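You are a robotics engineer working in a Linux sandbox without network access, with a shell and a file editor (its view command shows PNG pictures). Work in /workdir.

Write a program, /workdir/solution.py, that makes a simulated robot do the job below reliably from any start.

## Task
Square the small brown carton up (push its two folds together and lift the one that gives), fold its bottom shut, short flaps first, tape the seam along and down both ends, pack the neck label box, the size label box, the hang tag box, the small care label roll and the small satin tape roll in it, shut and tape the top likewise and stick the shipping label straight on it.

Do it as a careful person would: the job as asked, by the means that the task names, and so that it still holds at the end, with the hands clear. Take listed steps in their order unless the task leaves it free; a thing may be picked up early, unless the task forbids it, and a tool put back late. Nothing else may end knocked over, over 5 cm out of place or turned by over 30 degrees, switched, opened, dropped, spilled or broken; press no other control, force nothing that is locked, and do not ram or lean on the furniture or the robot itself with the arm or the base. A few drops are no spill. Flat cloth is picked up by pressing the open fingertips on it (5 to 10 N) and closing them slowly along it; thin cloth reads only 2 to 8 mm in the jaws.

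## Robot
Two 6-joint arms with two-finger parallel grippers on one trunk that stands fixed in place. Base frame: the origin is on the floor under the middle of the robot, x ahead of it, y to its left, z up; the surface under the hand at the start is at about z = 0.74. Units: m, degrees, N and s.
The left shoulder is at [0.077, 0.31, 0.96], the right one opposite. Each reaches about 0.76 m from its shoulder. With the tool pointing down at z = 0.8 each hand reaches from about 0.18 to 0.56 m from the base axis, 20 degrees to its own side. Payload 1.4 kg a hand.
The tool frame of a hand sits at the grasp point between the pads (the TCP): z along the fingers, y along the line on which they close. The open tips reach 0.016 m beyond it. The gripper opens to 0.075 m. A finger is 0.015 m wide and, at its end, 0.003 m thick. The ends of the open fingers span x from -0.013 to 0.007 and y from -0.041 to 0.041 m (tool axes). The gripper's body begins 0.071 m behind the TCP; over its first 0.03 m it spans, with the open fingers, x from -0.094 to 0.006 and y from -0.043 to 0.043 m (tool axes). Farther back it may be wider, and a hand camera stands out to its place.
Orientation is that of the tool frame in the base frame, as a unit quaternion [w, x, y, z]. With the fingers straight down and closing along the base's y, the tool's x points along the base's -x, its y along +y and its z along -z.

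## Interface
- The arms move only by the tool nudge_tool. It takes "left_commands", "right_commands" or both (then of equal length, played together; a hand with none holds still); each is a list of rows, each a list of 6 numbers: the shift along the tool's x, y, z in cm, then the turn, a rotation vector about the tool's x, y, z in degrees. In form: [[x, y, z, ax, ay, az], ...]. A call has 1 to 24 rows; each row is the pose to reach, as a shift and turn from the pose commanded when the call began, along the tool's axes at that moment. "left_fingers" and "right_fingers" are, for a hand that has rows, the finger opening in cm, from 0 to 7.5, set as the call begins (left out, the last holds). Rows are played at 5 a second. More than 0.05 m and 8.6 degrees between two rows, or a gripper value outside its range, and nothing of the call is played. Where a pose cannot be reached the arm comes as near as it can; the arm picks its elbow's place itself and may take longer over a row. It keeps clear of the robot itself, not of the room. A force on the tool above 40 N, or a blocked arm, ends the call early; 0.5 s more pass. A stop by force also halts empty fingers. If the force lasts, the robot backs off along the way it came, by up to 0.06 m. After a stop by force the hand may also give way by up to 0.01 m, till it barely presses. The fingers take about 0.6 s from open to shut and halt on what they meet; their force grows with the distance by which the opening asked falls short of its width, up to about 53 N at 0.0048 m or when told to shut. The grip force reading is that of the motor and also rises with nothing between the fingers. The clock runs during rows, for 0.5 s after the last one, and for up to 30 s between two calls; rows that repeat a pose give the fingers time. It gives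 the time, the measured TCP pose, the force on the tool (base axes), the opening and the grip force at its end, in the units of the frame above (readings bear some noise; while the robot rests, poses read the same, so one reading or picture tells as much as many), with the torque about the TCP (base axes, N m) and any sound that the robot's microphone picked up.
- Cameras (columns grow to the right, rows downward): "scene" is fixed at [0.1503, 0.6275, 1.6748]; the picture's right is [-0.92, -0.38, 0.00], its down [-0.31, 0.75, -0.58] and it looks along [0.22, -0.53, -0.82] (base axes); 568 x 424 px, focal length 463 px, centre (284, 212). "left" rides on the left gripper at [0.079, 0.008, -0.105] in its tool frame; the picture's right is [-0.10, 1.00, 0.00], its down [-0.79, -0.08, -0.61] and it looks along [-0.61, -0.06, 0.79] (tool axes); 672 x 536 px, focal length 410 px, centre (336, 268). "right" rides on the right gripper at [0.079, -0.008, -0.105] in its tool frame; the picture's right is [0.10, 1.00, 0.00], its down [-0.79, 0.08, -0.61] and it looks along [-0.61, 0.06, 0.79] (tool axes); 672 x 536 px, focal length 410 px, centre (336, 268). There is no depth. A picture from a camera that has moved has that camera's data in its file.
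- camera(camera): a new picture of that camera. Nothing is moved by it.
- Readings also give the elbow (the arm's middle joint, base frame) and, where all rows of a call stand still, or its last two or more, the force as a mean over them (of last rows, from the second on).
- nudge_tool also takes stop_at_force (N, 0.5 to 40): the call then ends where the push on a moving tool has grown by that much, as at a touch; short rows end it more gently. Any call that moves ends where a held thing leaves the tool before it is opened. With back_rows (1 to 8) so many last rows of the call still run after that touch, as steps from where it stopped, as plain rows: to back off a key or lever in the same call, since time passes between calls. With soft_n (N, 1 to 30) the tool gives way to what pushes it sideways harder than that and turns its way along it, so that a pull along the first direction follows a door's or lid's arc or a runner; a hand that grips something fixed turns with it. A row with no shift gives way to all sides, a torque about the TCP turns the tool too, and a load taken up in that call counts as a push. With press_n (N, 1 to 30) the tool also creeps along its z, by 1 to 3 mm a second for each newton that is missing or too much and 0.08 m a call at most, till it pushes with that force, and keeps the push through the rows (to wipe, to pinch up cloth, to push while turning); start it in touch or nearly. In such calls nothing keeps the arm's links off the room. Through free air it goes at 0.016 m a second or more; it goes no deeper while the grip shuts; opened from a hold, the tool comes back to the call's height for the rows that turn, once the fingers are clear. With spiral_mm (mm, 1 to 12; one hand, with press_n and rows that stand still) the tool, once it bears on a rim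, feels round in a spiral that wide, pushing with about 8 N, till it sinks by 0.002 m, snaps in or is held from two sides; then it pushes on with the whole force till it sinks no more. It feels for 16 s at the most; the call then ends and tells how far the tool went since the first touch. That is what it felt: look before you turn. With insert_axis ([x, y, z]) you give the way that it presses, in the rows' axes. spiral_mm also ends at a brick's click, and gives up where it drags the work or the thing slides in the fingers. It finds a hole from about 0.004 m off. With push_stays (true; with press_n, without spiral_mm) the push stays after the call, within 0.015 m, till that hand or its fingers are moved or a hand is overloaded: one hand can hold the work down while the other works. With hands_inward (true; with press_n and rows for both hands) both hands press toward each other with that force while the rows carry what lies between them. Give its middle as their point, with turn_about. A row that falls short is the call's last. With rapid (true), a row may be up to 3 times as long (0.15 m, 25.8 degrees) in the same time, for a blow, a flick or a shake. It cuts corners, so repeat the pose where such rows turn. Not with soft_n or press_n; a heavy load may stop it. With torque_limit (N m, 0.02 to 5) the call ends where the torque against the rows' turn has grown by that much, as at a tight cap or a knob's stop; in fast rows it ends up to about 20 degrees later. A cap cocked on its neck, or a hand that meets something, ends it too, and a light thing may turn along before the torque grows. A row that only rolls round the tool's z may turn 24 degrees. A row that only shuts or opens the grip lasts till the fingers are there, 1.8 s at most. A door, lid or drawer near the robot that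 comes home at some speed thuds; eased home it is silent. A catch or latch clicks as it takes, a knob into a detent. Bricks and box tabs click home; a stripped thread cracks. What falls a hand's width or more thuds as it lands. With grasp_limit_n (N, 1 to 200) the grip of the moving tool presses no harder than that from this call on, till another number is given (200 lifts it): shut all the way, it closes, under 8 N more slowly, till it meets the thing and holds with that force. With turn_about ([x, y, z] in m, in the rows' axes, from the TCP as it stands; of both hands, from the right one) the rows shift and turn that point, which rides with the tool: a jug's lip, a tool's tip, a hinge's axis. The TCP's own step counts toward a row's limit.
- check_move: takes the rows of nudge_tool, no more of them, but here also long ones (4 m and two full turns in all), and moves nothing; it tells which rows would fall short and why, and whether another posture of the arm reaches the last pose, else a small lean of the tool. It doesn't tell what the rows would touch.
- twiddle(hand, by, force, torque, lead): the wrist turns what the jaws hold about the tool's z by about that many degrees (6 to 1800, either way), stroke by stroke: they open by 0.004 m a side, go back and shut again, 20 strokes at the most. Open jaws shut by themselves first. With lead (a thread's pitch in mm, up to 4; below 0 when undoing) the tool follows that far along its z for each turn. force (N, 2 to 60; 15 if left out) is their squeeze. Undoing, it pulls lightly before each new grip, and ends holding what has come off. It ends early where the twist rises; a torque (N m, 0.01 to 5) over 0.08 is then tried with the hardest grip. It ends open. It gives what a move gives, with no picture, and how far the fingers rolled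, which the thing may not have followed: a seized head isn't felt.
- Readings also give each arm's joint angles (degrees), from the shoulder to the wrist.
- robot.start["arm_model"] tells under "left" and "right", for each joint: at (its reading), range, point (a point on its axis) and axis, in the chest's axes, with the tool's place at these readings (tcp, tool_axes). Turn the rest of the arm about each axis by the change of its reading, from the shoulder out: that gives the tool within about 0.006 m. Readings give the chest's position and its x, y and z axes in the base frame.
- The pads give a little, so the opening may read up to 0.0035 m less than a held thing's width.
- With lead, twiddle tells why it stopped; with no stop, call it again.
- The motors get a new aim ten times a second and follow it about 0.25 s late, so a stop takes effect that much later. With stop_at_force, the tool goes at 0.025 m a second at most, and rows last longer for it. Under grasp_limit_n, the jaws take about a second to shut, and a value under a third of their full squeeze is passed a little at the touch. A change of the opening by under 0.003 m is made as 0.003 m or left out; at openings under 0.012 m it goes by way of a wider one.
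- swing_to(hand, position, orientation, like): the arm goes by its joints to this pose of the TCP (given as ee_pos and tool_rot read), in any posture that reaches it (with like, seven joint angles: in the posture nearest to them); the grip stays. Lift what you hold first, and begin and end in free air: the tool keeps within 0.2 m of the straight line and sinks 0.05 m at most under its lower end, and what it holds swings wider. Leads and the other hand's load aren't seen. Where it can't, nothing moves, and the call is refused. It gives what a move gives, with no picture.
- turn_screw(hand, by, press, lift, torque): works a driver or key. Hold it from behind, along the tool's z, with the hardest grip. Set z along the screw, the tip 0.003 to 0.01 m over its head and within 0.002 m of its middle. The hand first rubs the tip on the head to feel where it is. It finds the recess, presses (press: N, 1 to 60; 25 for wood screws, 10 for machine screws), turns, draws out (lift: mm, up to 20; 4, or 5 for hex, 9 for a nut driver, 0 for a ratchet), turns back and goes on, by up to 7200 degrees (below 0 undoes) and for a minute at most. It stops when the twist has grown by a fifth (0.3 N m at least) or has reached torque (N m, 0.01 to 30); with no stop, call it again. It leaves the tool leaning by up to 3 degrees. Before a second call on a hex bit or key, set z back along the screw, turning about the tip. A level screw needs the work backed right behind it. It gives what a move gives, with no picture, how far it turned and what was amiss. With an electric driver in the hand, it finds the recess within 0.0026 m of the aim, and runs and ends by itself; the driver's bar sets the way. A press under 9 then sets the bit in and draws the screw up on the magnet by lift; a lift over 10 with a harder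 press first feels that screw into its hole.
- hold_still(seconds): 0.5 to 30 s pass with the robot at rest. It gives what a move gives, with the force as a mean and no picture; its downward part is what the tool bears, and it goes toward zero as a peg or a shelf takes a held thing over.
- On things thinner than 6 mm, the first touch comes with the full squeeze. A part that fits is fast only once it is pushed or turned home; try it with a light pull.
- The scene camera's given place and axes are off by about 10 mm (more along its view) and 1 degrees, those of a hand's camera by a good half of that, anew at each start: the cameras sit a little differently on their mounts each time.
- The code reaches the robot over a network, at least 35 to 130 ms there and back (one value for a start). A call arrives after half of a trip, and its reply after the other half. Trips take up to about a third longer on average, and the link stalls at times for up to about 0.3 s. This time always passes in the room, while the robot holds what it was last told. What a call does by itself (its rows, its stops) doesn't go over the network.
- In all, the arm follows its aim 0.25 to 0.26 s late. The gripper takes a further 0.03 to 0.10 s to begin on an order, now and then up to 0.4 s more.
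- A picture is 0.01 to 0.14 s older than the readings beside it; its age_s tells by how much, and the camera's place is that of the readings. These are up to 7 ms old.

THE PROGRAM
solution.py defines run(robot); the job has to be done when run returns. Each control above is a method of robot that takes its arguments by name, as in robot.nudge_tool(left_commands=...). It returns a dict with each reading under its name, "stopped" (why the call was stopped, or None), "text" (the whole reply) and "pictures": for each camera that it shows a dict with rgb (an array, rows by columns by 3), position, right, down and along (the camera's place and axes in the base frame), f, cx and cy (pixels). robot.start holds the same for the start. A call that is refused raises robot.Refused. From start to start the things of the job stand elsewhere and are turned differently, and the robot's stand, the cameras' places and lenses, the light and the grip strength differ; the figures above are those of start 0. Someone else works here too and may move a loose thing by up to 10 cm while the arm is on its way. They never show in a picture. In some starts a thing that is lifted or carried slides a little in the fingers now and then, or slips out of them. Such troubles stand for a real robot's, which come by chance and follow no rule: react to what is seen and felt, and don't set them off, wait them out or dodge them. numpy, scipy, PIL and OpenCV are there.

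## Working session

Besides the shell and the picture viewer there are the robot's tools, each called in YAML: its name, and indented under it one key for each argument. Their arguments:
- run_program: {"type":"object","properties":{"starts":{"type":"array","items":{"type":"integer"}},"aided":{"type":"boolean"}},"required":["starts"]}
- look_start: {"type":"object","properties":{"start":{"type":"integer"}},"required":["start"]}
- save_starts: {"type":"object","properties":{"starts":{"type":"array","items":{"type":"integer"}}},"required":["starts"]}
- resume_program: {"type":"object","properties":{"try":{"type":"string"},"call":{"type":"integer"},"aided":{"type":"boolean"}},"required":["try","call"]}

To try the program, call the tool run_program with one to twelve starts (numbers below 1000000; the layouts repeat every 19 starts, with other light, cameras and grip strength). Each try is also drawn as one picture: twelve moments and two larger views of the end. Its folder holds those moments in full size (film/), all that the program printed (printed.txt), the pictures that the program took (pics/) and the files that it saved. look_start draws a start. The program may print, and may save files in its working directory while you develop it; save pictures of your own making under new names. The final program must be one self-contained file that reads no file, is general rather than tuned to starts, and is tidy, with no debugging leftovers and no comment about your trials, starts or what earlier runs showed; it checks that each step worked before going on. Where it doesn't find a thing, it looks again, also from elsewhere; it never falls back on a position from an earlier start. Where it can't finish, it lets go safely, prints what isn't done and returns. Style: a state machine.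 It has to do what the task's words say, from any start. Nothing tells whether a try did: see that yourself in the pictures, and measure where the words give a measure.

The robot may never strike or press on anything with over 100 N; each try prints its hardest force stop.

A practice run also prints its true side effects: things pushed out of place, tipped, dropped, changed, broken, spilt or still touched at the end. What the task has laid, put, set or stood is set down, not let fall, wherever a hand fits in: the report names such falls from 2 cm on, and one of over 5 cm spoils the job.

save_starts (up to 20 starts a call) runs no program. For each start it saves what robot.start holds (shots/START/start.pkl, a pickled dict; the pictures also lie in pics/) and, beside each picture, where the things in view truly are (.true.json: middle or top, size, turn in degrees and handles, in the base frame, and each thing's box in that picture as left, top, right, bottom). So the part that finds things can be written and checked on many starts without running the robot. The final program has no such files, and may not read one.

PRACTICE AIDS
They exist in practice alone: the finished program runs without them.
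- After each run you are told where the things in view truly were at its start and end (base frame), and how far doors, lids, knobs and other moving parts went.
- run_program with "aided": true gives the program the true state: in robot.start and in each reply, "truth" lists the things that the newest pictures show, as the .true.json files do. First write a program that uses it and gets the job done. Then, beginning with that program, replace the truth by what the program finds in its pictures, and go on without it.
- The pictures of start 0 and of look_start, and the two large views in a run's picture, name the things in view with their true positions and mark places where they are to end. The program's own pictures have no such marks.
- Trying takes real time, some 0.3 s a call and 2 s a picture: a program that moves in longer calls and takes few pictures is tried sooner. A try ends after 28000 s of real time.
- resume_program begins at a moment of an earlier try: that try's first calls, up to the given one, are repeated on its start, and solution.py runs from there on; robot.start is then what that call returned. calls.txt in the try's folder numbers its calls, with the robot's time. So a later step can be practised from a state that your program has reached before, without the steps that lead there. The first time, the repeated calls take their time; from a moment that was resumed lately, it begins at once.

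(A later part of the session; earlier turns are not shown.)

```bash
cd /workdir; cat src/c_planning.py src/d_rig.py src/e_models.py
```

```text
# ---------------------------------------------------------------------------------------- moving in free air

FIXTURES = [block((0.1, -0.9, 0.64), (1.1, 0.9, TABLE)),
            block((-0.167, -0.45, 0.79), (0.167, 0.45, 0.86)),
            block((-0.07, -0.025, 0.85), (-0.02, 0.025, 1.55))]
JOINT_REACH = rad(vec(0.45, 0.45, 0.35, 0.25, 0.22, 0.1))


def box_gaps(centres, radii, boxes):
    """The gap between the balls of each posture and each box."""
    gaps = []
    for T, half in boxes:
        d = np.abs((centres - T[:3, 3]) @ T[:3, :3]) - half
        gaps.append((np.linalg.norm(np.maximum(d, 0), axis=-1) + np.minimum(d.max(-1), 0) - radii).min(-1))
    return np.stack(gaps, -1)


def ball_gaps(centres, radii, others, other_radii):
    """The gap between two sets of balls, posture by posture."""
    squares = ((centres ** 2).sum(-1)[..., None] + (others ** 2).sum(-1)[..., None, :]
               - 2 * centres @ np.swapaxes(others, -1, -2))
    return (np.sqrt(np.maximum(squares, 0)) - radii[:, None] - other_radii).min((-1, -2))


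def clearance(arm, Q, boxes, width=None):
    """The gap between the boxes and the arm in each posture, its very fingertips left aside."""
    centres, radii = arm.balls(Q, width)
    return box_gaps(centres[:, TIP_BALLS:], radii[TIP_BALLS:], boxes).min(-1)


def finely(way, step=0.012):
    out = [way[0]]
    for a, b in zip(way, way[1:]):
        out += steps(a, b, np.abs(b - a).max() * step / (np.linalg.norm((b - a) * JOINT_REACH) + 1e-9) + 1e-9)
    return np.array(out)


class Planner:
    """Finds a way in joint space that keeps off the boxes and the other arm, by two random trees."""

    def __init__(self, arm, start, end, width, boxes, other):
        self.arm, self.start, self.end, self.width, self.boxes, self.other = arm, start, end, width, boxes, other
        self.end_gaps, self.end_centres = self.gaps(np.array([start, end]))
        self.random = np.random.default_rng(1)

    def gaps(self, Q):
        centres, radii = self.arm.balls(Q, self.width)
        return np.c_[box_gaps(centres, radii, self.boxes), ball_gaps(centres, radii, *self.other)], centres

    def free(self, a, b):
        """The full margin is asked for only as the way gets clear of its two ends."""
        gaps, centres = self.gaps(finely([a, b]))
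        away = np.linalg.norm(centres[:, None] - self.end_centres, axis=3).max(2)
        return np.all(gaps >= np.minimum(0.025, (self.end_gaps - 0.003 + 0.2 * away[:, :, None]).min(1)))

    def grow(self, tree, q, limit):
        nodes, parents = tree
        i = int(np.argmin(np.linalg.norm((np.array(nodes) - q) * JOINT_REACH, axis=1)))
        for _ in range(limit):
            length = np.linalg.norm((q - nodes[i]) * JOINT_REACH)
            new = q if length < 0.06 else nodes[i] + (q - nodes[i]) * 0.06 / length
            if not self.free(nodes[i], new):
                return False
            nodes.append(new)
            parents.append(i)
            i = len(nodes) - 1
            if new is q:
                break
        return True

    def way(self):
        if self.free(self.start, self.end):
            return [self.start, self.end]
        spread = vec(35, 45, 45, 50, 45, 60)
        low = np.maximum(JOINT_LOW + vec(3, 3, 26, 3, 3, 3), np.minimum(self.start, self.end) - spread)
        high = np.minimum(JOINT_HIGH - 3, np.maximum(self.start, self.end) + spread)
        trees = [([self.start], [-1]), ([self.end], [-1])]
        for k in range(2000):
            one, other = trees[k % 2], trees[1 - k % 2]
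            if self.grow(one, self.random.uniform(low, high), 2) and self.grow(other, one[0][-1], 99):
                return self.shortened(self.branch(trees[0])[::-1] + self.branch(trees[1])[1:])
        return None

    @staticmethod
    def branch(tree):
        i, out = len(tree[0]) - 1, []
        while i >= 0:
            out.append(tree[0][i])
            i = tree[1][i]
        return out

    def shortened(self, way):
        for _ in range(40):
            i, j = sorted(self.random.uniform(0, len(way) - 1, 2))
            if int(i) < int(j):
                a, b = (way[int(t)] + (way[int(t) + 1] - way[int(t)]) * (t % 1) for t in (i, j))
                if self.free(a, b):
                    way = way[:int(i) + 1] + [a, b] + way[int(j) + 1:]
        return way


def paced(arm, way, speed):
    """Joint rows along a way, as far apart as a row allows and slower at the end."""
    Q = finely(way, 0.004)
    R, p = arm.chain(Q)[:2]
    turns = deg(np.arccos(np.clip((np.einsum('nij,nij->n', R[1:], R[:-1]) - 1) / 2, -1, 1)))
    strides = np.max([np.linalg.norm(np.diff(p, axis=0), axis=1) / 0.042, turns / 7.6,
                      np.abs(np.diff(Q, axis=0)).max(1) / 9], 0)
    t = np.r_[0, np.cumsum(strides + 1e-9)] / speed
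    count = math.ceil(t[-1] + 0.6)
    times = np.minimum(np.arange(1, count + 1) / (count - 0.6), 1) * t[-1]
    return list(np.column_stack([np.interp(times, t, Q[:, j]) for j in range(6)]))


def padded(rows, count):
    return list(rows) + [rows[-1]] * (count - len(rows))


# --------------------------------------------------------------------------------------------- the robot

class Rig:
    """Both arms and their cameras behind one interface."""

    def __init__(self, robot):
        self.robot = robot
        self.arms = self.left, self.right = Arm('left'), Arm('right')
        self.sounds = []
        self.read(robot.start)
        for arm in self.arms:
            picture = robot.start['pictures'][arm.name]
            arm.command, arm.aim = arm.nominal(arm.q), arm.q
            arm.lens, arm.focal = inverse(arm.command) @ camera_pose(picture), picture['f']

    def other(self, arm):
        return self.right if arm is self.left else self.left

    def read(self, reply):
        for arm in self.arms:
            arm.q = np.delete(np.array(reply[arm.name + '_joint angles'], float), 2)
            arm.width = reply[arm.name + '_grip_width']
        for text in reply.get('text', '').split('\n'):
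            if text.startswith('heard:'):
                self.sounds += text[6:].replace(',', ' ').split()

    def call(self, control, **arguments):
        try:
            reply = getattr(self.robot, control)(**arguments)
        except self.robot.Refused as refusal:
            raise Setback(f'the robot refused a move ({refusal})') from None
        if control != 'camera':
            self.read(reply)
        return reply

    def synchronise(self, arm, rise=0.0):
        """Rows count from the commanded pose, which cannot be read; an absolute move makes it known."""
        arm.push = np.zeros(6)
        target = raised(arm.nominal(arm.q), rise)
        x, y, z, w = Rotation.from_matrix(target[:3, :3]).as_quat()
        try:
            self.call('swing_to', hand=arm.name, position=target[:3, 3].tolist(),
                      orientation=[float(v) for v in (w, x, y, z)])
        except Setback:
            target = arm.nominal(arm.q)
        arm.command, arm.aim, arm.heading = target, arm.q, np.zeros(6)

    def wait(self, seconds):
        self.call('hold_still', seconds=seconds)

    def play(self, *motions, **options):
        """Plays the motions together; the shorter ones hold their last row."""
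        count = max(len(motion.rows) for motion in motions)
        tracks = [self.track(motion, count) for motion in motions]
        rows = []
        for k in range(count):
            pairs = [(track[k], track[k + 1]) for track in tracks]
            size = max(np.max(np.divide(apart(a[0], b[0]), (0.049, 8.5))) for a, b in pairs)
            rows += [[(blend(a[0], b[0], t), *b[1:]) for a, b in pairs] for t in steps(0, 1, 1 / max(size, 1))]
        grips = {m.arm.name + '_fingers': 100.0 * m.grip for m in motions if m.grip is not None}
        for first in range(0, len(rows), 24):
            part, commands = rows[first:first + 24], {}
            for i, motion in enumerate(motions):
                moves = [inverse(motion.arm.command) @ row[i][0] for row in part]
                commands[motion.arm.name + '_commands'] = [
                    np.r_[100 * T[:3, 3], rotvec(T[:3, :3])].tolist() for T in moves]
            reply = self.call('nudge_tool', **commands, **(grips if first == 0 else {}), **options)
            for motion, state in zip(motions, part[-1]):
                motion.arm.command, motion.arm.aim, motion.arm.heading, motion.arm.push = state
            if reply['stopped']:
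                for motion in motions:
                    self.synchronise(motion.arm)
                raise Setback(f"a move was stopped ({reply['stopped']})")

    @staticmethod
    def track(motion, count):
        """Command, aim, heading and push of an arm before the motion and after each of its rows."""
        arm = motion.arm
        if isinstance(motion.push, list):
            pushes = [np.r_[push, ZERO][:6] for push in padded(motion.push, count)]
        else:
            last = arm.push if motion.push is None else np.r_[motion.push, ZERO][:6]
            pushes = np.linspace(arm.push, last, count + 1)[1:]
        track = [(arm.command, arm.aim, arm.heading, arm.push)]
        for q, push in zip(padded(motion.rows, count), pushes):
            heading = np.clip(track[-1][2] + (q - track[-1][1]) / 0.08, -1, 1)
            track.append((arm.nominal(arm.lead(q, heading, push)), q, heading, push))
        return track

    def travel(self, goals, boxes, grip=None, speed=1.0, rest=0):
        """Takes one or both arms through free air to tool poses or postures."""
        goals = {arm: goal if np.ndim(goal) == 1 else arm.joints(goal)[0] for arm, goal in goals.items()}
        widths = {arm: max(arm.width, grip or 0) if arm in goals else arm.width for arm in self.arms}
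        for order in itertools.permutations(goals):
            rows = self.ways(order, goals, widths, FIXTURES + boxes, speed)
            if rows:
                self.play(*(Motion(arm, padded(Q, len(Q) + rest), [ZERO], grip) for arm, Q in rows.items()))
                return
        raise Setback('no free way was found')

    def ways(self, order, goals, widths, boxes, speed):
        """Plans the arms one after the other, then starts the second as early as is safe."""
        now, rows = {arm: arm.aim for arm in self.arms}, {}
        for arm in order:
            other = self.other(arm)
            centres, radii = other.balls(now[other], widths[other])
            if other in goals and not rows and ball_gaps(*arm.balls(goals[arm], widths[arm]), centres, radii) < 0.02:
                return None
            way = Planner(arm, now[arm], goals[arm], widths[arm], boxes, (centres[0], radii)).way()
            if way is None:
                return None
            rows[arm], now[arm] = paced(arm, way, speed), goals[arm]
        if len(order) == 1:
            return rows
        first, second = order
        for delay in range(0, len(rows[first]) + 3, 2):
            late = [second.aim] * delay + rows[second]
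            count = max(len(rows[first]), len(late))
            both = {first: padded(rows[first], count), second: padded(late, count)}
            gaps = ball_gaps(*first.balls(both[first], widths[first]), *second.balls(both[second], widths[second]))
            if gaps.min() >= min(0.04, gaps[0] - 0.003, gaps[-1] - 0.003):
                break
        return both

    def photograph(self, arm):
        picture = self.call('camera', camera=arm.name)['pictures'][arm.name]
        return View(picture, arm, self.other(arm))



# ------------------------------------------------------------------------------------ the things of the job

class Colour(enum.IntFlag):
    FLOOR, TABLE, CARD, TAPE, RED, PINK, GREEN, YELLOW, BLUE, WHITE, DARK = (1 << k for k in range(11))


@dataclass(frozen=True)
class Thing:
    """Something on the table: solids are its shape, marks the part of that in its colour, boxes what arms avoid."""
    x: float
    y: float
    yaw: float

    @property
    def frame(self):
        return pose(rot_z(self.yaw), (self.x, self.y, TABLE))

    @property
    def place(self):
        return vec(self.x, self.y, self.yaw)

    def placed(self, place):
        return replace(self, x=float(place[0]), y=float(place[1]), yaw=float(place[2]))

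    def at(self, *point):
        return apply(self.frame, vec(*point))

    def toward(self, direction):
        return self.frame[:3, :3] @ direction

    def solids(self):
        return [corners(box) for box in self.boxes()]

    def marks(self):
        return self.solids()

    def points(self):
        return np.vstack(self.marks())


LENGTH, WIDTH, CARD, FLAP = 0.22, 0.15, 0.0035, 0.0765
LONG_HINGE, SHORT_HINGE, LID = 0.0505, 0.0465, 0.054
FLAPS = {'near': -EX, 'right': -EY, 'far': EX, 'left': EY}


@dataclass(frozen=True)
class Carton(Thing):
    """A tube of four walls with a flap at either end of each.

    Its frame sits in the middle of the tube: y along the seam to the left, z toward the end that is being
    worked on. The stance is 'lying' (on a long wall, whose middle is x and y), 'inverted' (on its open top
    flaps) or 'upright'. wall is the angle at the corners of the tube; a flap is at 90 when it is shut.
    """
    stance: str = 'lying'
    wall: float = 2.0
    near: float = 0.0
    right: float = 0.0
    far: float = 0.0
    left: float = 0.0
    name, colour = 'carton', Colour.CARD | Colour.TAPE

    @property
    def across(self):
        return vec(sin(self.wall), -cos(self.wall), 0) * WIDTH

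    def frame(self):
        if self.stance == 'lying':
            R = rot_z(self.yaw) @ np.column_stack([EZ, EY, -EX])
            return pose(R, vec(self.x, self.y, TABLE + CARD) + R @ self.across / 2)
        height = LID if self.stance == 'upright' else LONG_HINGE + FLAP
        return pose(rot_z(self.yaw), (self.x, self.y, TABLE + height))

    def shut(self):
        return replace(self, **dict.fromkeys(FLAPS, 90.0))

    def panels(self):
        """Middles, axes and half sizes of the four walls, the four upper and the four lower flaps."""
        along = np.array([-EY, unit(self.across), EY, -unit(self.across)])
        out = np.cross(along, EZ)
        middle = np.array([-self.across, -EY * LENGTH, self.across, EY * LENGTH]) / 2
        half, hinge = vec(LENGTH, WIDTH, LENGTH, WIDTH) / 2, vec(LONG_HINGE, SHORT_HINGE, LONG_HINGE, SHORT_HINGE)
        ones = np.ones(4)
        parts = [(middle + out * CARD / 2, np.tile(EZ, (4, 1)), out, half, hinge)]
        lower = 90.0 * ones if self.stance == 'upright' else 0 * ones
        for up, angles in ((EZ, vec(self.near, self.right, self.far, self.left)), (-EZ, lower)):
            c, s = cos(angles)[:, None], sin(angles)[:, None]
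            way, face = up * c - out * s, out * c + up * s
            parts.append((middle + np.outer(hinge, up) + way * FLAP / 2 + face * CARD / 2, way, face,
                          half - 0.00275, ones * FLAP / 2))
        centres, ways, faces, lengths, heights = (np.concatenate(column) for column in zip(*parts))
        R = self.frame[:3, :3] @ np.stack([np.cross(ways, faces), ways, faces], 2)
        return apply(self.frame, centres), R, np.column_stack([lengths, heights, np.full(12, CARD / 2)])

    def solids(self):
        centres, R, halves = self.panels()
        return list(centres[:, None] + (SIGNS * halves[:, None]) @ R.transpose(0, 2, 1))

    def boxes(self):
        return [(pose(R, centre), half) for centre, R, half in zip(*self.panels())]


@dataclass(frozen=True)
class Good(Thing):
    """A box or a roll to be packed; base is the height of its underside."""
    name: str = ''
    size: tuple = ()
    colour: Colour = Colour.WHITE
    round: bool = False
    base: float = TABLE

    @property
    def frame(self):
        return pose(rot_z(self.yaw), (self.x, self.y, self.base))

    def boxes(self):
        length, width, height = self.size
        return [block((-length / 2, -width / 2, 0), (length / 2, width / 2, height), self.frame)]

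    def solids(self):
        return [apply(self.frame, cylinder(0, 0, self.size[0] / 2, 0, self.size[2]))] if self.round else super().solids()


class PrintedRoll(Good):
    """A roll whose own colour is too like the table's; it is known by the mouth of its card core."""

    def marks(self):
        return [apply(self.frame, cylinder(0, 0, 0.0195, self.size[2], self.size[2]))]


GOODS = (Good(0, 0, 0, 'neck label box', (0.09, 0.05, 0.034), Colour.GREEN),
         Good(0, 0, 0, 'size label box', (0.075, 0.045, 0.03), Colour.YELLOW),
         Good(0, 0, 0, 'hang tag box', (0.095, 0.052, 0.036), Colour.BLUE),
         PrintedRoll(0, 0, 0, 'care label roll', (0.055, 0.055, 0.032), Colour.CARD | Colour.DARK, True),
         Good(0, 0, 0, 'satin tape roll', (0.055, 0.055, 0.032), Colour.PINK, True))


@dataclass(frozen=True)
class Gun(Thing):
    """The tape gun, lying on its side; its frame is in its middle, with x from the handle to the roller."""
    name, colour = 'tape gun', Colour.RED | Colour.TAPE

    @property
    def frame(self):
        return pose(rot_z(self.yaw), (self.x, self.y, TABLE + 0.029))

    def marks(self):
        return [corners(block((-0.1535, -0.0295, -0.018), (-0.023, -0.0085, 0.018), self.frame)),
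                apply(self.frame, cylinder(0.038, 0.008, 0.0545, -0.024, 0.024))]

    def boxes(self):
        return [block(low, high, self.frame) for low, high in (
            ((-0.154, -0.03, -0.029), (-0.01, -0.008, 0.018)), ((-0.017, -0.047, -0.029), (0.093, 0.063, 0.029)),
            ((0.06, -0.063, -0.029), (0.154, 0.0, 0.027)))]


@dataclass(frozen=True)
class Label(Thing):
    """The shipping label; x runs from the end that overhangs the feeder to the end that lies on it."""
    z: float = TABLE + 0.075
    name, colour = 'shipping label', Colour.WHITE

    @property
    def frame(self):
        return pose(rot_z(self.yaw), (self.x, self.y, self.z))

    def marks(self):
        return [corners(block((-0.05, -0.032, 0), (0.05, 0.032, 0), self.frame))]

    def feeder(self):
        return block((-0.027, -0.06, -0.075), (0.093, 0.06, 0), self.frame)

    def boxes(self):
        return [self.feeder(), block((-0.05, -0.032, -0.001), (0.05, 0.032, 0), self.frame)]


@dataclass(frozen=True)
class Board(Thing):
    """The instruction board, which leans back along x from the middle of its foot."""
    width: float = 0.4
    height: float = 0.34
    lean: float = 22.0
    name, colour = 'board', Colour.WHITE

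    def marks(self):
        face = self.frame @ pose(rot(EY, self.lean), ZERO)
        return [corners(block((0, -self.width / 2, 0), (0.003, self.width / 2, self.height), face))]

    def boxes(self):
        face = self.frame @ pose(rot(EY, self.lean), ZERO)
        return [block((0, -self.width / 2, 0), (0.15, self.width / 2, self.height), face)]
```

```bash
cd /workdir; cat src/f_vision.py src/g_fitting.py src/h_eyes.py; cat tmp/collect.py dev/offline.py dev/dry2.py dev/build.py
```

```text
# ------------------------------------------------------------------------------------------------ pictures

COLUMNS, ROWS, BODY_ROW = 672, 536, 390
FINGER = np.array([(x, y, z) for z, back, thick in ((17, -3, 3), (-20, -37, 12), (-50, -90, 28), (-66, -96, 28))
                   for x in (back, 6) for y in (0, thick)]) / 1000

SPHERE = unit([way for way in itertools.product((-1, 0, 1), repeat=3) if any(way)])


def classify(rgb):
    """Colour flags for each pixel, from its tint and brightness against those of the blue table."""
    red, green, blue = np.log(cv2.GaussianBlur(rgb, (0, 0), 1.0).astype(np.float32) + 8).transpose(2, 0, 1)
    warm, leafy, light = red - blue + 0.3, green - (red + blue) / 2, (red + green + blue) / 3 - 4.9
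    table = (np.abs(warm + 0.09) < 0.21) & (np.abs(leafy) < 0.1) & (light > -0.5)
    if table.mean() > 0.04:
        warm, leafy, light = (a - np.clip(np.median(a[table]), -most, most)
                              for a, most in ((warm, 0.05), (leafy, 0.03), (light, 0.3)))
    grey, yellow = np.abs(leafy) < 0.08, (warm > 0.7) & (leafy > 0.3 * warm - 0.13)
    masks = {Colour.FLOOR: (leafy > 0.11) & (warm > leafy - 0.3) & (warm < 0.45),
             Colour.TABLE: grey & (warm > -0.28) & (warm < 0.19) & (light > -0.62),
             Colour.CARD: (warm > 0.44) & (warm < 0.92) & (leafy > -0.08) & (leafy < 0.16),
             Colour.TAPE: (warm >= 0.92) & (leafy > -0.2) & ~yellow,
             Colour.RED: (warm > 0.8) & (leafy <= -0.2),
             Colour.PINK: (warm > 0.15) & (warm <= 0.8) & (leafy < -0.14),
             Colour.GREEN: (leafy > 0.3) & (warm < leafy - 0.3),
             Colour.YELLOW: yellow & (leafy > 0.16),
             Colour.BLUE: (warm < -0.36) & (leafy < -0.04),
             Colour.WHITE: grey & (warm >= 0.19) & (warm <= 0.44) & (light > -0.2),
             Colour.DARK: grey & (warm > -0.2) & (warm <= 0.44) & (light <= -0.62)}
    return sum(mask * np.uint16(colour) for colour, mask in masks.items())


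def disc(radius):
    return cv2.getStructuringElement(cv2.MORPH_ELLIPSE, (2 * radius + 1,) * 2)


def camera_pose(picture):
    return pose(axes(vec(*picture['along']), vec(*picture['right'])), picture['position'])


def project(camera, focal, points):
    """Pixels of points; the camera may be a stack of poses."""
    local = (points - camera[..., None, :3, 3]) @ camera[..., :3, :3]
    return local[..., :2] / np.maximum(local[..., 2:], 0.02) * focal + (COLUMNS / 2, ROWS / 2)


def silhouette(outlines, scale=1.0):
    """The mask that the hulls of some sets of pixels cover."""
    mask = np.zeros((round(ROWS * scale), round(COLUMNS * scale)), np.uint8)
    for pixels in outlines:
        points = np.clip((pixels + 0.5) * scale - 0.5, -4000, 4000) * 16
        cv2.fillConvexPoly(mask, cv2.convexHull(points.astype(np.int32)), 1, shift=4)
    return mask


def lookup(image, pixels):
    """The image at the given pixels, and zero outside it."""
    columns, rows = np.rint(pixels[..., 0]).astype(int), np.rint(pixels[..., 1]).astype(int)
    inside = (columns >= 0) & (columns < COLUMNS) & (rows >= 0) & (rows < ROWS)
    return image[rows * inside, columns * inside] * inside


def hand_mask(arm, width):
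    """The pixels that the hand's own fingers and body may cover."""
    fingers = [project(arm.lens @ arm.mount, arm.focal, (FINGER + EY * width / 2) * (1, side, 1)) for side in (1, -1)]
    mask = cv2.dilate(silhouette(fingers), disc(10 if arm.calibrated else 22))
    mask[BODY_ROW:] = 1
    return mask


class View:
    """A picture from a hand camera, with the postures of both arms when it was taken."""

    def __init__(self, picture, arm, other):
        self.arm, self.q, self.width = arm, arm.q, arm.width
        self.other = other.balls(other.q)
        self.rgb, self.focal = np.ascontiguousarray(picture['rgb']), picture['f']
        self.lens = inverse(arm.nominal(arm.q)) @ camera_pose(picture)
        self.flags = classify(self.rgb)
        self.place()

    def place(self):
        """Sets the camera's pose by the arm's calibration, and which pixels are clear of both arms."""
        self.camera = self.arm.tool(self.q) @ self.lens @ self.arm.mount
        centres, radii = self.other[0][0], self.other[1]
        ahead = unit(centres - self.camera[:3, 3]) @ self.camera[:3, 2] > 0.45
        balls = centres[ahead, None] + (radii[ahead, None, None] + 0.01) * SPHERE
        self.clear = (hand_mask(self.arm, self.width) | silhouette(self.pixels(balls))) == 0

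    def pixels(self, points):
        return project(self.camera, self.focal, points)

    def ground(self, pixels, height):
        """Where the rays through pixels meet a level plane."""
        pixels = np.asarray(pixels, float)
        rays = np.concatenate([(pixels - (COLUMNS / 2, ROWS / 2)) / self.focal, np.ones_like(pixels[..., :1])], -1)
        rays = rays @ self.camera[:3, :3].T
        return self.camera[:3, 3] + rays * (height - self.camera[2, 3]) / np.minimum(rays[..., 2:], -0.05)

    def has(self, colour):
        return ((self.flags & int(colour)) > 0) & self.clear

    def cover(self, solids, margin=0):
        mask = silhouette([self.pixels(solid) for solid in solids])
        return (cv2.dilate(mask, disc(margin)) if margin else mask) > 0

    def shows(self, points):
        return lookup(self.clear, self.pixels(points)).mean()

    def blobs(self, mask, height):
        """The middle and the level area of each patch of a mask, as if it lay at that height."""
        mask = cv2.morphologyEx(mask.astype(np.uint8), cv2.MORPH_OPEN, disc(1))
        _, _, stats, middles = cv2.connectedComponentsWithStats(mask)
        for size, middle in zip(stats[1:, 4], middles[1:]):
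            a, b, c = self.ground(middle + np.array([(0, 0), (1, 0), (0, 1)]), height)
            if size > 40 and 0.05 < a[0] < 1.0 and abs(a[1]) < 0.8:
                yield a, size * abs(np.cross(b - a, c - a)[2])


def viewpoints(arm, points, distances, elevations, boxes, other):
    """Many postures from which the arm's camera looks at the points, and the share of them that each shows."""
    random, count = np.random.default_rng(2), 15000
    target = (points.min(0) + points.max(0)) / 2
    bearing, elevation = random.uniform(0, 360, count), random.uniform(*elevations, count)
    sight = np.column_stack([cos(bearing) * cos(elevation), sin(bearing) * cos(elevation), -sin(elevation)])
    side = unit(np.cross(sight, random.normal(size=(count, 3))))
    aimed = np.stack([side, np.cross(sight, side), sight], 2)
    cameras = np.tile(np.eye(4), (count, 1, 1))
    cameras[:, :3, :3] = aimed @ turned(np.outer(random.uniform(-23, -8, count), EX))
    cameras[:, :3, 3] = target - sight * random.uniform(*distances, count)[:, None]
    Q, room = arm.postures(cameras @ inverse(arm.lens @ arm.mount))
    usual = (room > 5) & (np.abs(Q[:, 0] - 15) < 60) & (Q[:, 1] > -30)
    Q, cameras = Q[usual][:500], cameras[usual][:500]
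    if len(Q):
        centres, radii = arm.balls(Q, OPEN)
        others, other_radii = other.balls(other.aim)
        free = (box_gaps(centres, radii, FIXTURES + boxes).min(1) > 0.03) \
            & (ball_gaps(centres, radii, others, other_radii) > 0.04)
        Q, cameras = Q[free], cameras[free]
    shown = lookup(hand_mask(arm, OPEN) == 0, project(cameras, arm.focal, points))
    if len(Q):
        rays = points - cameras[:, None, :3, 3]
        for centre, radius in zip(others[0, ::3], other_radii[::3]):
            offsets = centre - cameras[:, None, :3, 3]
            t = np.clip((offsets * rays).sum(-1) / (rays ** 2).sum(-1), 0, 1)
            shown &= np.linalg.norm(offsets - t[..., None] * rays, axis=-1) > radius + 0.012
    return Q, cameras, shown.mean(1)


# -------------------------------------------------------------------------------- fitting models to pictures

def filled(mask):
    """Each patch of a mask grown to its hull, so that print and labels on a thing count as part of it."""
    mask = cv2.morphologyEx(mask.astype(np.uint8), cv2.MORPH_OPEN, disc(1))
    for contour in cv2.findContours(cv2.dilate(mask, disc(2)), cv2.RETR_EXTERNAL, cv2.CHAIN_APPROX_SIMPLE)[0]:
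        patch = cv2.drawContours(np.zeros_like(mask), [contour], 0, 1, -1) & mask
        cv2.fillConvexPoly(mask, cv2.convexHull(cv2.findNonZero(patch)), 1)
    return mask > 0


class Evidence:
    """What one picture says about a thing: 1 where it shows it, -1 where it does not, 0 where it cannot tell."""

    def __init__(self, view, thing, others=()):
        self.view = view
        unknown = ~view.clear | view.cover([solid for other in others for solid in other.solids()], 3)
        wanted = view.has(thing.colour) & ~unknown
        if not isinstance(thing, Label):
            unknown |= view.has(Colour.DARK)
        if not isinstance(thing, (Carton, Gun)):
            wanted = filled(wanted)
        self.score = np.where(wanted, 1, np.where(unknown, 0, -1)).astype(np.int8)
        self.coarse = cv2.resize(self.score.astype(np.float32), None, fx=0.5, fy=0.5, interpolation=cv2.INTER_AREA)

    def amount(self, point, radius):
        """How many pixels show the colour near a point."""
        return (self.view.cover([point + radius * SPHERE]) & (self.score > 0)).sum()

    def overlap(self, solids):
        mask = silhouette([self.view.pixels(solid) for solid in solids], 0.5)
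        return cv2.mean(self.coarse, mask)[0] * cv2.countNonZero(mask)

    def edges(self, solids, camera, reach):
        """Samples of the model's outline that the picture could show, and the nearest edge to each."""
        pixels = [project(camera, self.view.focal, solid) for solid in solids]
        flat, samples, first = np.vstack(pixels), [], 0
        for own in pixels:
            hull = cv2.convexHull(own.astype(np.float32), returnPoints=False).ravel() + first
            for i, j in zip(hull, np.roll(hull, -1)):
                count = int(min(math.dist(flat[i], flat[j]), 900) / 6 + 0.7)
                samples += [(i, j, (k + 0.5) / count) for k in range(count)]
            first += len(own)
        i, j, t = np.reshape(samples, (-1, 3)).T
        i, j, t = i.astype(int), j.astype(int), t[:, None]
        way = flat[j] - flat[i]
        at, normal = flat[i] + way * t, unit(way[:, ::-1] * (1, -1))
        outer = lookup(silhouette(pixels), at[:, None] + normal[:, None] * vec(2, 4)[:, None]).max(1) == 0
        offsets = np.arange(-reach - 4, reach + 5)
        profile = lookup(self.score, at[:, None] + normal[:, None] * offsets[:, None]).astype(int)
        windows = np.lib.stride_tricks.sliding_window_view(profile, 9, axis=1)
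        step = windows @ (0, 1, 1, 1, 0, -1, -1, -1, -1)
        best = np.argmax(np.where(step >= 5, step - 0.2 * np.abs(offsets[4:-4]), -99), axis=1)
        found = outer & (step.max(1) >= 5)
        testable = outer & (found | np.all(profile[:, reach:reach + 9:4] != 0, axis=1))
        near = at[found] + normal[found] * offsets[4:-4][best[found], None]
        return Edges(i[found], j[found], t[found], normal[found], self.sharpened(near, normal[found]), testable.sum())

    def sharpened(self, pixels, normals):
        """Moves each point along its normal to where the colour is halfway between inside and outside."""
        if not len(pixels):
            return pixels
        places = (pixels[:, None] + normals[:, None] * np.linspace(-3.5, 3.5, 15)[:, None]).astype(np.float32)
        colours = cv2.remap(self.view.rgb, places[..., 0], places[..., 1], cv2.INTER_LINEAR).astype(float)
        colours -= 0.8 * colours.mean(2, keepdims=True)
        inside, outside = colours[:, :3].mean(1, keepdims=True), colours[:, -3:].mean(1, keepdims=True)
        share = ((colours - outside) * (inside - outside)).sum(2) / (((inside - outside) ** 2).sum(2) + 1)
        return pixels + normals * (np.clip(share, 0, 1).sum(1, keepdims=True) / 2 - 3.75)


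@dataclass
class Edges:
    """Edge points of a picture, each tied to a place between two corners of the model."""
    first: np.ndarray
    second: np.ndarray
    share: np.ndarray
    normals: np.ndarray
    pixels: np.ndarray
    testable: int

    def misses(self, corner_pixels):
        a, b = corner_pixels[self.first], corner_pixels[self.second]
        return ((a + (b - a) * self.share - self.pixels) * self.normals).sum(1)


STAGES = ((18, 7.0), (9, 3.5), (5, 2.0), (3, 1.2))


def adjust(misses, x, scale):
    """Robust least squares for unknowns whose prior is zero with unit spread; also what the data tell of them."""
    for _ in range(3):
        r = misses(x)
        J = np.column_stack([(misses(x + 1e-3 * e) - r) / 1e-3 for e in np.eye(len(x))])
        weights = 1 / ((1 + (r / scale) ** 2) * scale) ** 2
        information = J.T @ (J * weights[:, None])
        x = x - np.linalg.solve(information + np.eye(len(x)), J.T @ (weights * r) + x)
    return x, information


def varied(thing, spreads, x):
    return replace(thing, **{key: getattr(thing, key) + spread * float(v)
                             for (key, spread), v in zip(spreads.items(), x)})


def search(thing, evidence, spreads):
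    """The nearby state of a thing that covers most of its colour and least else, and that cover."""
    def cost(x):
        solids = varied(thing, spreads, x).marks()
        return -sum(item.overlap(solids) for item in evidence) / size + 0.01 * x @ x

    size = 1 + sum(item.view.cover(thing.marks()).sum() for item in evidence) / 4
    count = len(spreads)
    simplex = np.vstack([np.zeros(count), np.eye(count)]) - 0.3
    result = minimize(cost, simplex[0], method='Nelder-Mead',
                      options={'initial_simplex': simplex, 'xatol': 0.04, 'fatol': 0.004, 'maxfev': 50 * count})
    return varied(thing, spreads, result.x), -result.fun * size


def refine(thing, evidence, spreads, start=None):
    """Fits a thing's outline to the edges; also the share of the outline that then lies on an edge."""
    def misses(x):
        points = varied(thing, spreads, x).points()
        slips = 1.5 * x[len(spreads):].reshape(-1, 2)
        return np.concatenate([found.misses(item.view.pixels(points) + slip)
                               for item, found, slip in zip(evidence, edges, slips)])

    x = np.r_[[(getattr(start or thing, key) - getattr(thing, key)) / spread for key, spread in spreads.items()],
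              np.zeros(2 * len(evidence))]
    for reach, scale in STAGES:
        solids = varied(thing, spreads, x).marks()
        edges = [item.edges(solids, item.view.camera, reach + 2) for item in evidence]
        x = adjust(misses, x, scale)[0]
    return varied(thing, spreads, x), (np.abs(misses(x)) < 2).sum() / (8 + sum(found.testable for found in edges))


def fit(thing, views, spreads, others=()):
    """The state of a thing as the views show it, and how well it then matches them (0 to 1)."""
    evidence = [Evidence(view, thing, others) for view in views]
    return refine(thing, evidence, spreads, search(thing, evidence, spreads)[0])


# --------------------------------------------------------------------------------------------- calibration

ARM_SPREADS = np.r_[1, 1, 1.5, 3.5, 3.5, 3.5, [0.01] * 3, [0.6] * 3, [0.006] * 3, [0.7] * 3]
SIGHTING_SPREADS = vec(0.03, 0.03, 0.03, 6, 6, 6)
SIGHTING_NOISE = vec(0.0006, 0.0006, 0.0006, 0.12, 0.12, 0.12)
TIP_CORNER = vec(0.005, 0.0025, 0.017)


def nudge(x):
    return pose(turned(x[3:6]), x[:3])


def sighting(view, carton, roughly):
    """The camera's pose in the frame of the flat carton, with the weights of its six errors, or None."""
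    evidence = Evidence(view, carton)
    if roughly:
        carton = search(carton, [evidence], {'x': 0.04, 'y': 0.04, 'yaw': 6})[0]
    solids, points, x = carton.solids(), carton.points(), np.zeros(6)

    def misses(y):
        return edges.misses(project(view.camera @ nudge(y * SIGHTING_SPREADS), view.focal, points))

    for reach, scale in STAGES:
        edges = evidence.edges(solids, view.camera @ nudge(x * SIGHTING_SPREADS), reach)
        x, information = adjust(misses, x, scale)
    if (np.abs(misses(x)) < 1.5).sum() < max(50, 0.65 * edges.testable):
        return None
    spread = np.linalg.inv(information + 1e-3 * np.eye(6)) * np.outer(SIGHTING_SPREADS, SIGHTING_SPREADS)
    weights = np.linalg.cholesky(np.linalg.inv(spread + np.diag(SIGHTING_NOISE ** 2))).T
    return view, inverse(carton.frame) @ view.camera @ nudge(x * SIGHTING_SPREADS), weights


def fingertip_pixels(arm, views):
    """Where the open fingertips are in the picture: they stay grey while table and carton pass behind."""
    tint = np.mean([np.abs(view.rgb[..., 0].astype(np.float32) - view.rgb[..., 2]) for view in views], 0)
    tint, found = cv2.GaussianBlur(tint, (0, 0), 1.0), []
    for side in (1, -1):
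        corner = (TIP_CORNER + EY * views[0].width / 2) * (1, side, 1)
        column, row = project(arm.lens, arm.focal, corner[None])[0].astype(int)
        window = tint[row - 45:row + 70, column - 60:column + 60]
        grey = (window < (np.percentile(window, 3) + np.median(window)) / 2).astype(np.uint8)
        _, labels, stats, _ = cv2.connectedComponentsWithStats(cv2.morphologyEx(grey, cv2.MORPH_OPEN, disc(1)))
        if len(stats) > 1:
            rows, columns = np.nonzero(labels == 1 + np.argmax(stats[1:, 4]))
            if rows.min() > 3:
                found.append((corner, vec(column - 60 + columns[rows < rows.min() + 3].mean(),
                                          row - 45 + rows.min() - 0.5)))
    return found


def calibrate(arms, views, carton):
    """Finds the arms' joint offsets, bases and camera mounts from their views of the flat carton."""
    spreads = {'x': 0.05, 'y': 0.05, 'yaw': 10}
    tips = {arm: fingertip_pixels(arm, [view for view in views if view.arm is arm]) for arm in arms}

    def adopt(x):
        for arm, values in zip(arms, x[3:].reshape(2, -1) * ARM_SPREADS):
            middle = pose(np.eye(3), (0.35, 0, 0.8))
            arm.offset, arm.mount = values[:6], nudge(values[12:])
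            arm.base = middle @ nudge(values[6:12]) @ inverse(middle)
        return varied(carton, spreads, x)

    def errors(x):
        frame, out = adopt(x).frame, [x]
        for view, seen, weights in sightings:
            error = inverse(frame @ seen) @ view.arm.tool(view.q) @ view.lens @ view.arm.mount
            skew = deg(error[[2, 0, 1], [1, 2, 0]] - error[[1, 2, 0], [2, 0, 1]]) / 2
            out.append(weights @ np.r_[error[:3, 3], skew])
        for arm in arms:
            out += [(project(arm.lens @ arm.mount, arm.focal, corner[None])[0] - pixel) / 2
                    for corner, pixel in tips[arm]]
        return np.concatenate(out)

    x = np.zeros(3 + 2 * len(ARM_SPREADS))
    for roughly in (True, False):
        now = adopt(x)
        sightings = [found for view in views if (found := sighting(view, now, roughly))]
        if min(sum(view.arm is arm for view, _, _ in sightings) for arm in arms) < 4:
            raise Setback('the flat carton was not seen well enough to calibrate the arms')
        x = least_squares(errors, x, loss='soft_l1', f_scale=3, max_nfev=12).x
        adopt(x)
        for view in views:
            view.arm.calibrated = True
            view.place()
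    return adopt(x)


# ------------------------------------------------------------------------------------------ finding things

def find(thing, views, others, yaws, area):
    """Searches whole pictures for a thing whose patch of colour has about that area; None if it is not there."""
    evidence = [Evidence(view, thing, others) for view in views]
    middle = thing.points().mean(0)
    patches = [patch for item in evidence for patch in item.view.blobs(item.score > 0, middle[2])
               if 0.25 < patch[1] / area < 3]
    patches.sort(key=lambda patch: abs(math.log(patch[1] / area)))
    size = np.ptp(thing.points()[:, :2], axis=0).max()
    spreads = {'x': size / 6, 'y': size / 6, **({'yaw': 15} if len(yaws) > 1 else {})}
    tried, best = [], (None, 0.45)
    for point, _ in patches:
        if len(tried) < 5 and all(math.dist(point, earlier) > size / 2 for earlier in tried):
            tried.append(point)
            guesses = [thing.placed((*(point - rot_z(yaw) @ middle)[:2], yaw)) for yaw in yaws]
            near = sorted(evidence, key=lambda item: -item.amount(point, size / 2))[:3]
            guesses.sort(key=lambda guess: -sum(item.overlap(guess.marks()) for item in near))
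            guess = max((search(guess, near, spreads) for guess in guesses[:3]), key=lambda result: result[1])[0]
            best = max(best, refine(guess, near, spreads), key=lambda result: result[1])
            if best[1] > 0.8:
                break
    return best[0]


class Table:
    """Where the table top is, from the pixels that show it and those that show the floor beside it."""

    def __init__(self, views):
        cells = np.stack(np.meshgrid(np.arange(0.1, 0.95, 0.01), np.arange(-0.75, 0.7, 0.01), TABLE), -1)[:, :, 0]
        top, floor = (sum(lookup(view.has(colour), view.pixels(cells)).astype(int) for view in views)
                      for colour in (Colour.TABLE, Colour.FLOOR))
        mask = cv2.morphologyEx((top > 3 * floor).astype(np.uint8), cv2.MORPH_OPEN, disc(2))
        _, labels, stats, _ = cv2.connectedComponentsWithStats(mask)
        areas = stats[1:, 4]
        if not len(areas) or areas.max() < 500:
            raise Setback('the table was not seen')
        self.outline = cells[np.isin(labels, 1 + np.flatnonzero(areas > areas.max() / 4))][:, :2]
        self.edges = ConvexHull(self.outline).equations

    def margin(self, points):
        """How far inside the table's edge each point lies."""
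        return -(points[..., :2] @ self.edges[:, :2].T + self.edges[:, 2]).max(-1)
import sys,pickle,time; sys.path.insert(0,'/workdir/build')
from program import *
UNKNOWN=[block((0.17,-0.9,TABLE),(1.1,0.9,0.87)),block((0.62,-0.9,TABLE),(1.1,0.9,1.1))]
def patch(x,y,r=.15): return np.array([(x+a,y+b,TABLE) for a in np.linspace(-r,r,5) for b in np.linspace(-r,r,5)])
def best(rig,arm,points,dist,el,boxes):
    Q,cams,shown=viewpoints(arm,points,dist,el,boxes,rig.other(arm))
    i=np.argmax(3*shown-cams[:,2,2]-np.abs(Q-arm.aim).max(1)/200); return Q[i],shown[i]
def run(robot):
    rig=Rig(robot); data=[]; truth={}
    def shoot(arm):
        r=rig.call('camera',camera=arm.name); p=r['pictures'][arm.name]; truth.update({t['name']:t for t in r['truth']})
        data.append((arm.name,p,rig.left.q,rig.right.q,arm.width)); return View(p,arm,rig.other(arm))
    for arm in rig.arms: rig.synchronise(arm,.005)
    views=[]
    for spots in (((.36,.36),(.36,-.47)),((.6,.32),(.62,-.36)),((.42,.1),(.62,-.08))):
        goals={}
        for arm,s in zip(rig.arms,spots):
            goals[arm],sh=best(rig,arm,patch(*s),(.42,.56),(50,88),UNKNOWN); print(arm.name,s,sh,goals[arm].round())
        try: rig.travel(goals,UNKNOWN,grip=OPEN,rest=1)
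        except Setback as e: print(e); continue
        views+=[shoot(a) for a in rig.arms]
    p,area=max((b for v in views for b in v.blobs(v.has(Colour.CARD),TABLE)),key=lambda b:b[1]); print(p,area)
    ev=[Evidence(v,Carton(0,0,0)) for v in views]
    c=max((search(Carton(*(p+rot_z(y)@EY*.075)[:2],y),ev,dict(x=.04,y=.04,yaw=15)) for y in (-50,-25,0,25,50)),key=lambda r:r[1])[0]; print(c,truth['small brown carton'])
    pts=np.array([c.at(0,y,z) for y in np.linspace(-.185,.185,6) for z in (-.127,.127)])
    for arm in rig.arms:
        o=rig.other(arm); rig.travel({o:pose(down(0,20),(.3,.42*o.side,1.0))},UNKNOWN)
        Q,cams,shown=viewpoints(arm,pts,(.27,.48),(38,88),UNKNOWN,o); print(len(Q),(shown>.7).sum())
        Q=Q[shown>=min(.7,np.percentile(shown,80))]; chosen=[v.q for v in views if v.arm is arm][-1:]; w=vec(1.5,1.5,1,1,1.5,.6)
        for _ in range(8): chosen.append(Q[np.argmax(np.linalg.norm((Q[:,None]-np.array(chosen))*w,axis=2).min(1))])
        chosen=chosen[1:]
        while chosen:
            q=chosen.pop(int(np.argmin([np.abs(q-arm.aim).max() for q in chosen]))); print(q.round())
            rig.travel({arm:q},UNKNOWN,rest=1); views.append(shoot(arm))
    pickle.dump((data,truth,{k:v for k,v in robot.start.items()}),open('views.pkl','wb')); print(time.process_time())
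import sys,pickle,time; sys.path.insert(0,'/workdir/build')
import program
from program import *
np.set_printoptions(suppress=True,precision=2,linewidth=220)
def load(run):
    data,truth,start=pickle.load(open(f'/workdir/runs/{run}/views.pkl','rb'))
    class R: pass
    R.start=start; rig=Rig(R); views=[]
    for h,p,ql,qr,w in data:
        rig.left.q,rig.right.q=ql,qr; arm=getattr(rig,h); arm.width=w; views.append(View(p,arm,rig.other(arm)))
    return rig,views,truth
PAL={Colour.FLOOR:(0,90,0),Colour.TABLE:(90,120,170),Colour.CARD:(150,100,40),Colour.TAPE:(255,140,0),Colour.RED:(255,0,0),Colour.PINK:(255,120,220),Colour.GREEN:(0,220,0),Colour.YELLOW:(255,255,0),Colour.BLUE:(0,0,255),Colour.WHITE:(255,255,255),Colour.DARK:(40,40,40)}
def classes(v):
    im=np.full_like(v.rgb,(0,90,80))
    for c,col in PAL.items(): im[(v.flags&int(c))>0]=col
    im[~v.clear]//=3; return im
def overlay(v,things,im=None):
    im=(v.rgb if im is None else im).copy()
    for t in things:
        for s in t.marks():
            cv2.polylines(im,[cv2.convexHull((np.clip(v.pixels(s),-3000,3000)*16).astype(np.int32))],True,(255,0,255),1,cv2.LINE_AA,4)
    cv2.drawContours(im,cv2.findContours(v.clear.astype('u1'),cv2.RETR_LIST,cv2.CHAIN_APPROX_SIMPLE)[0],-1,(255,255,0),1)
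    return im
def sheet(ims,cols=3,scale=.75,out='/workdir/tmp/m.png'):
    ims=[cv2.resize(i[:420],None,fx=scale,fy=scale,interpolation=cv2.INTER_AREA) for i in ims]; ims+=[ims[0]*0]*(-len(ims)%cols)
    cv2.imwrite(out,np.vstack([np.hstack(ims[i:i+cols]) for i in range(0,len(ims),cols)])[...,::-1])
def rough(views):
    p,area=max((b for v in views for b in v.blobs(v.has(Colour.CARD),TABLE)),key=lambda b:b[1])
    ev=[Evidence(v,Carton(0,0,0)) for v in views]
    return max((search(Carton(*(p+rot_z(y)@EY*.075)[:2],y),ev,dict(x=.04,y=.04,yaw=15)) for y in (-50,-25,0,25,50)),key=lambda r:r[1])[0]
def calibrated(k):
    rig,views,truth=load(f'060_start{k}'); arms,c=pickle.load(open(f'/workdir/tmp/cal{k}.pkl','rb'))
    for a,b in zip(rig.arms,arms): a.offset,a.base,a.mount,a.calibrated=b.offset,b.base,b.mount,True
    for v in views: v.place()
    return rig,views,truth,c
"""python dev/dry2.py FILE K : runs FILE on an ideal fake robot with the layout of start K (blank pictures unless rendered)."""
import sys,os,runpy,pickle,glob,json; sys.path.insert(0,'/workdir/build')
from program import *
def things(k):
    seen={}
    for f in glob.glob(f'/workdir/shots/{k}/pics/*.true.json'):
        d=json.load(open(f))
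        for t in (d if isinstance(d,list) else d.get('things',d)): seen[t['name']]=t
    return seen
class Fake:
    class Refused(Exception): pass
    def __init__(s,k):
        st=pickle.load(open(f'/workdir/shots/{k}/start.pkl','rb')); s.t=0; s.truth=things(k); s.rig=None; s.arm={h:Arm(h) for h in ('left','right')}; s.calls=0
        s.T={h:a.nominal(np.delete(np.array(st[h+'_joint angles']),2)) for h,a in s.arm.items()}; s.w=dict(left=.075,right=.075)
        s.lens={h:inverse(s.T[h])@camera_pose(st['pictures'][h]) for h in s.T}; s.start={**s.reply(),'pictures':st['pictures']}
    def reply(s):
        r=dict(time_s=round(s.t,1),stopped=None,text='',truth=list(s.truth.values())); s.calls+=1
        for h,a in s.arm.items(): r.update({h+'_joint angles':np.insert(a.postures(s.T[h])[0][0],2,0),h+'_grip_width':s.w[h]})
        return r
    def nudge_tool(s,**k):
        for h in s.T:
            if h+'_commands' in k: x=k[h+'_commands'][-1]; s.T[h]=s.T[h]@pose(turned(x[3:]),np.array(x[:3])/100); n=len(k[h+'_commands'])
            if h+'_fingers' in k: s.w[h]=k[h+'_fingers']/100
        s.t+=n*.2+.6; return s.reply()
    def swing_to(s,hand,position,orientation): s.T[hand]=pose(Rotation.from_quat(np.roll(orientation,-1)).as_matrix(),position); s.t+=1; return s.reply()
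    def hold_still(s,seconds): s.t+=seconds; return s.reply()
    def camera(s,camera):
        T=s.T[camera]@s.lens[camera]; im=np.full((536,672,3),(120,140,165),'u1'); c=s.truth['small brown carton']
        im[silhouette([project(T,410.2,x) for x in Carton(*c['centre'][:2],c['yaw']+90).solids()])>0]=(150,120,85)
        return dict(truth=list(s.truth.values()),pictures={camera:dict(rgb=im,right=T[:3,0],down=T[:3,1],along=T[:3,2],position=T[:3,3],f=410.2)})
if __name__=='__main__':
    f=os.path.abspath(sys.argv[1]); os.makedirs('/workdir/tmp/dry',exist_ok=True); os.chdir('/workdir/tmp/dry')
    R=Fake(int(sys.argv[2])); runpy.run_path(f)['run'](R); print('dry ok, t=',R.t,R.calls)
"""python dev/build.py [final] : concatenates src/*.py to build/program.py (and to solution.py with 'final')."""
import glob,sys
text=''.join(open(f).read().rstrip('\n').lstrip('\n')+'\n\n\n' for f in sorted(glob.glob('/workdir/src/*.py'))).rstrip('\n')+'\n'
open('/workdir/build/program.py','w').write(text)
if 'final' in sys.argv: open('/workdir/solution.py','w').write(text)
compile(text,'program.py','exec'); print(text.count('\n'),'lines; longest',max(map(len,text.split('\n'))))
```

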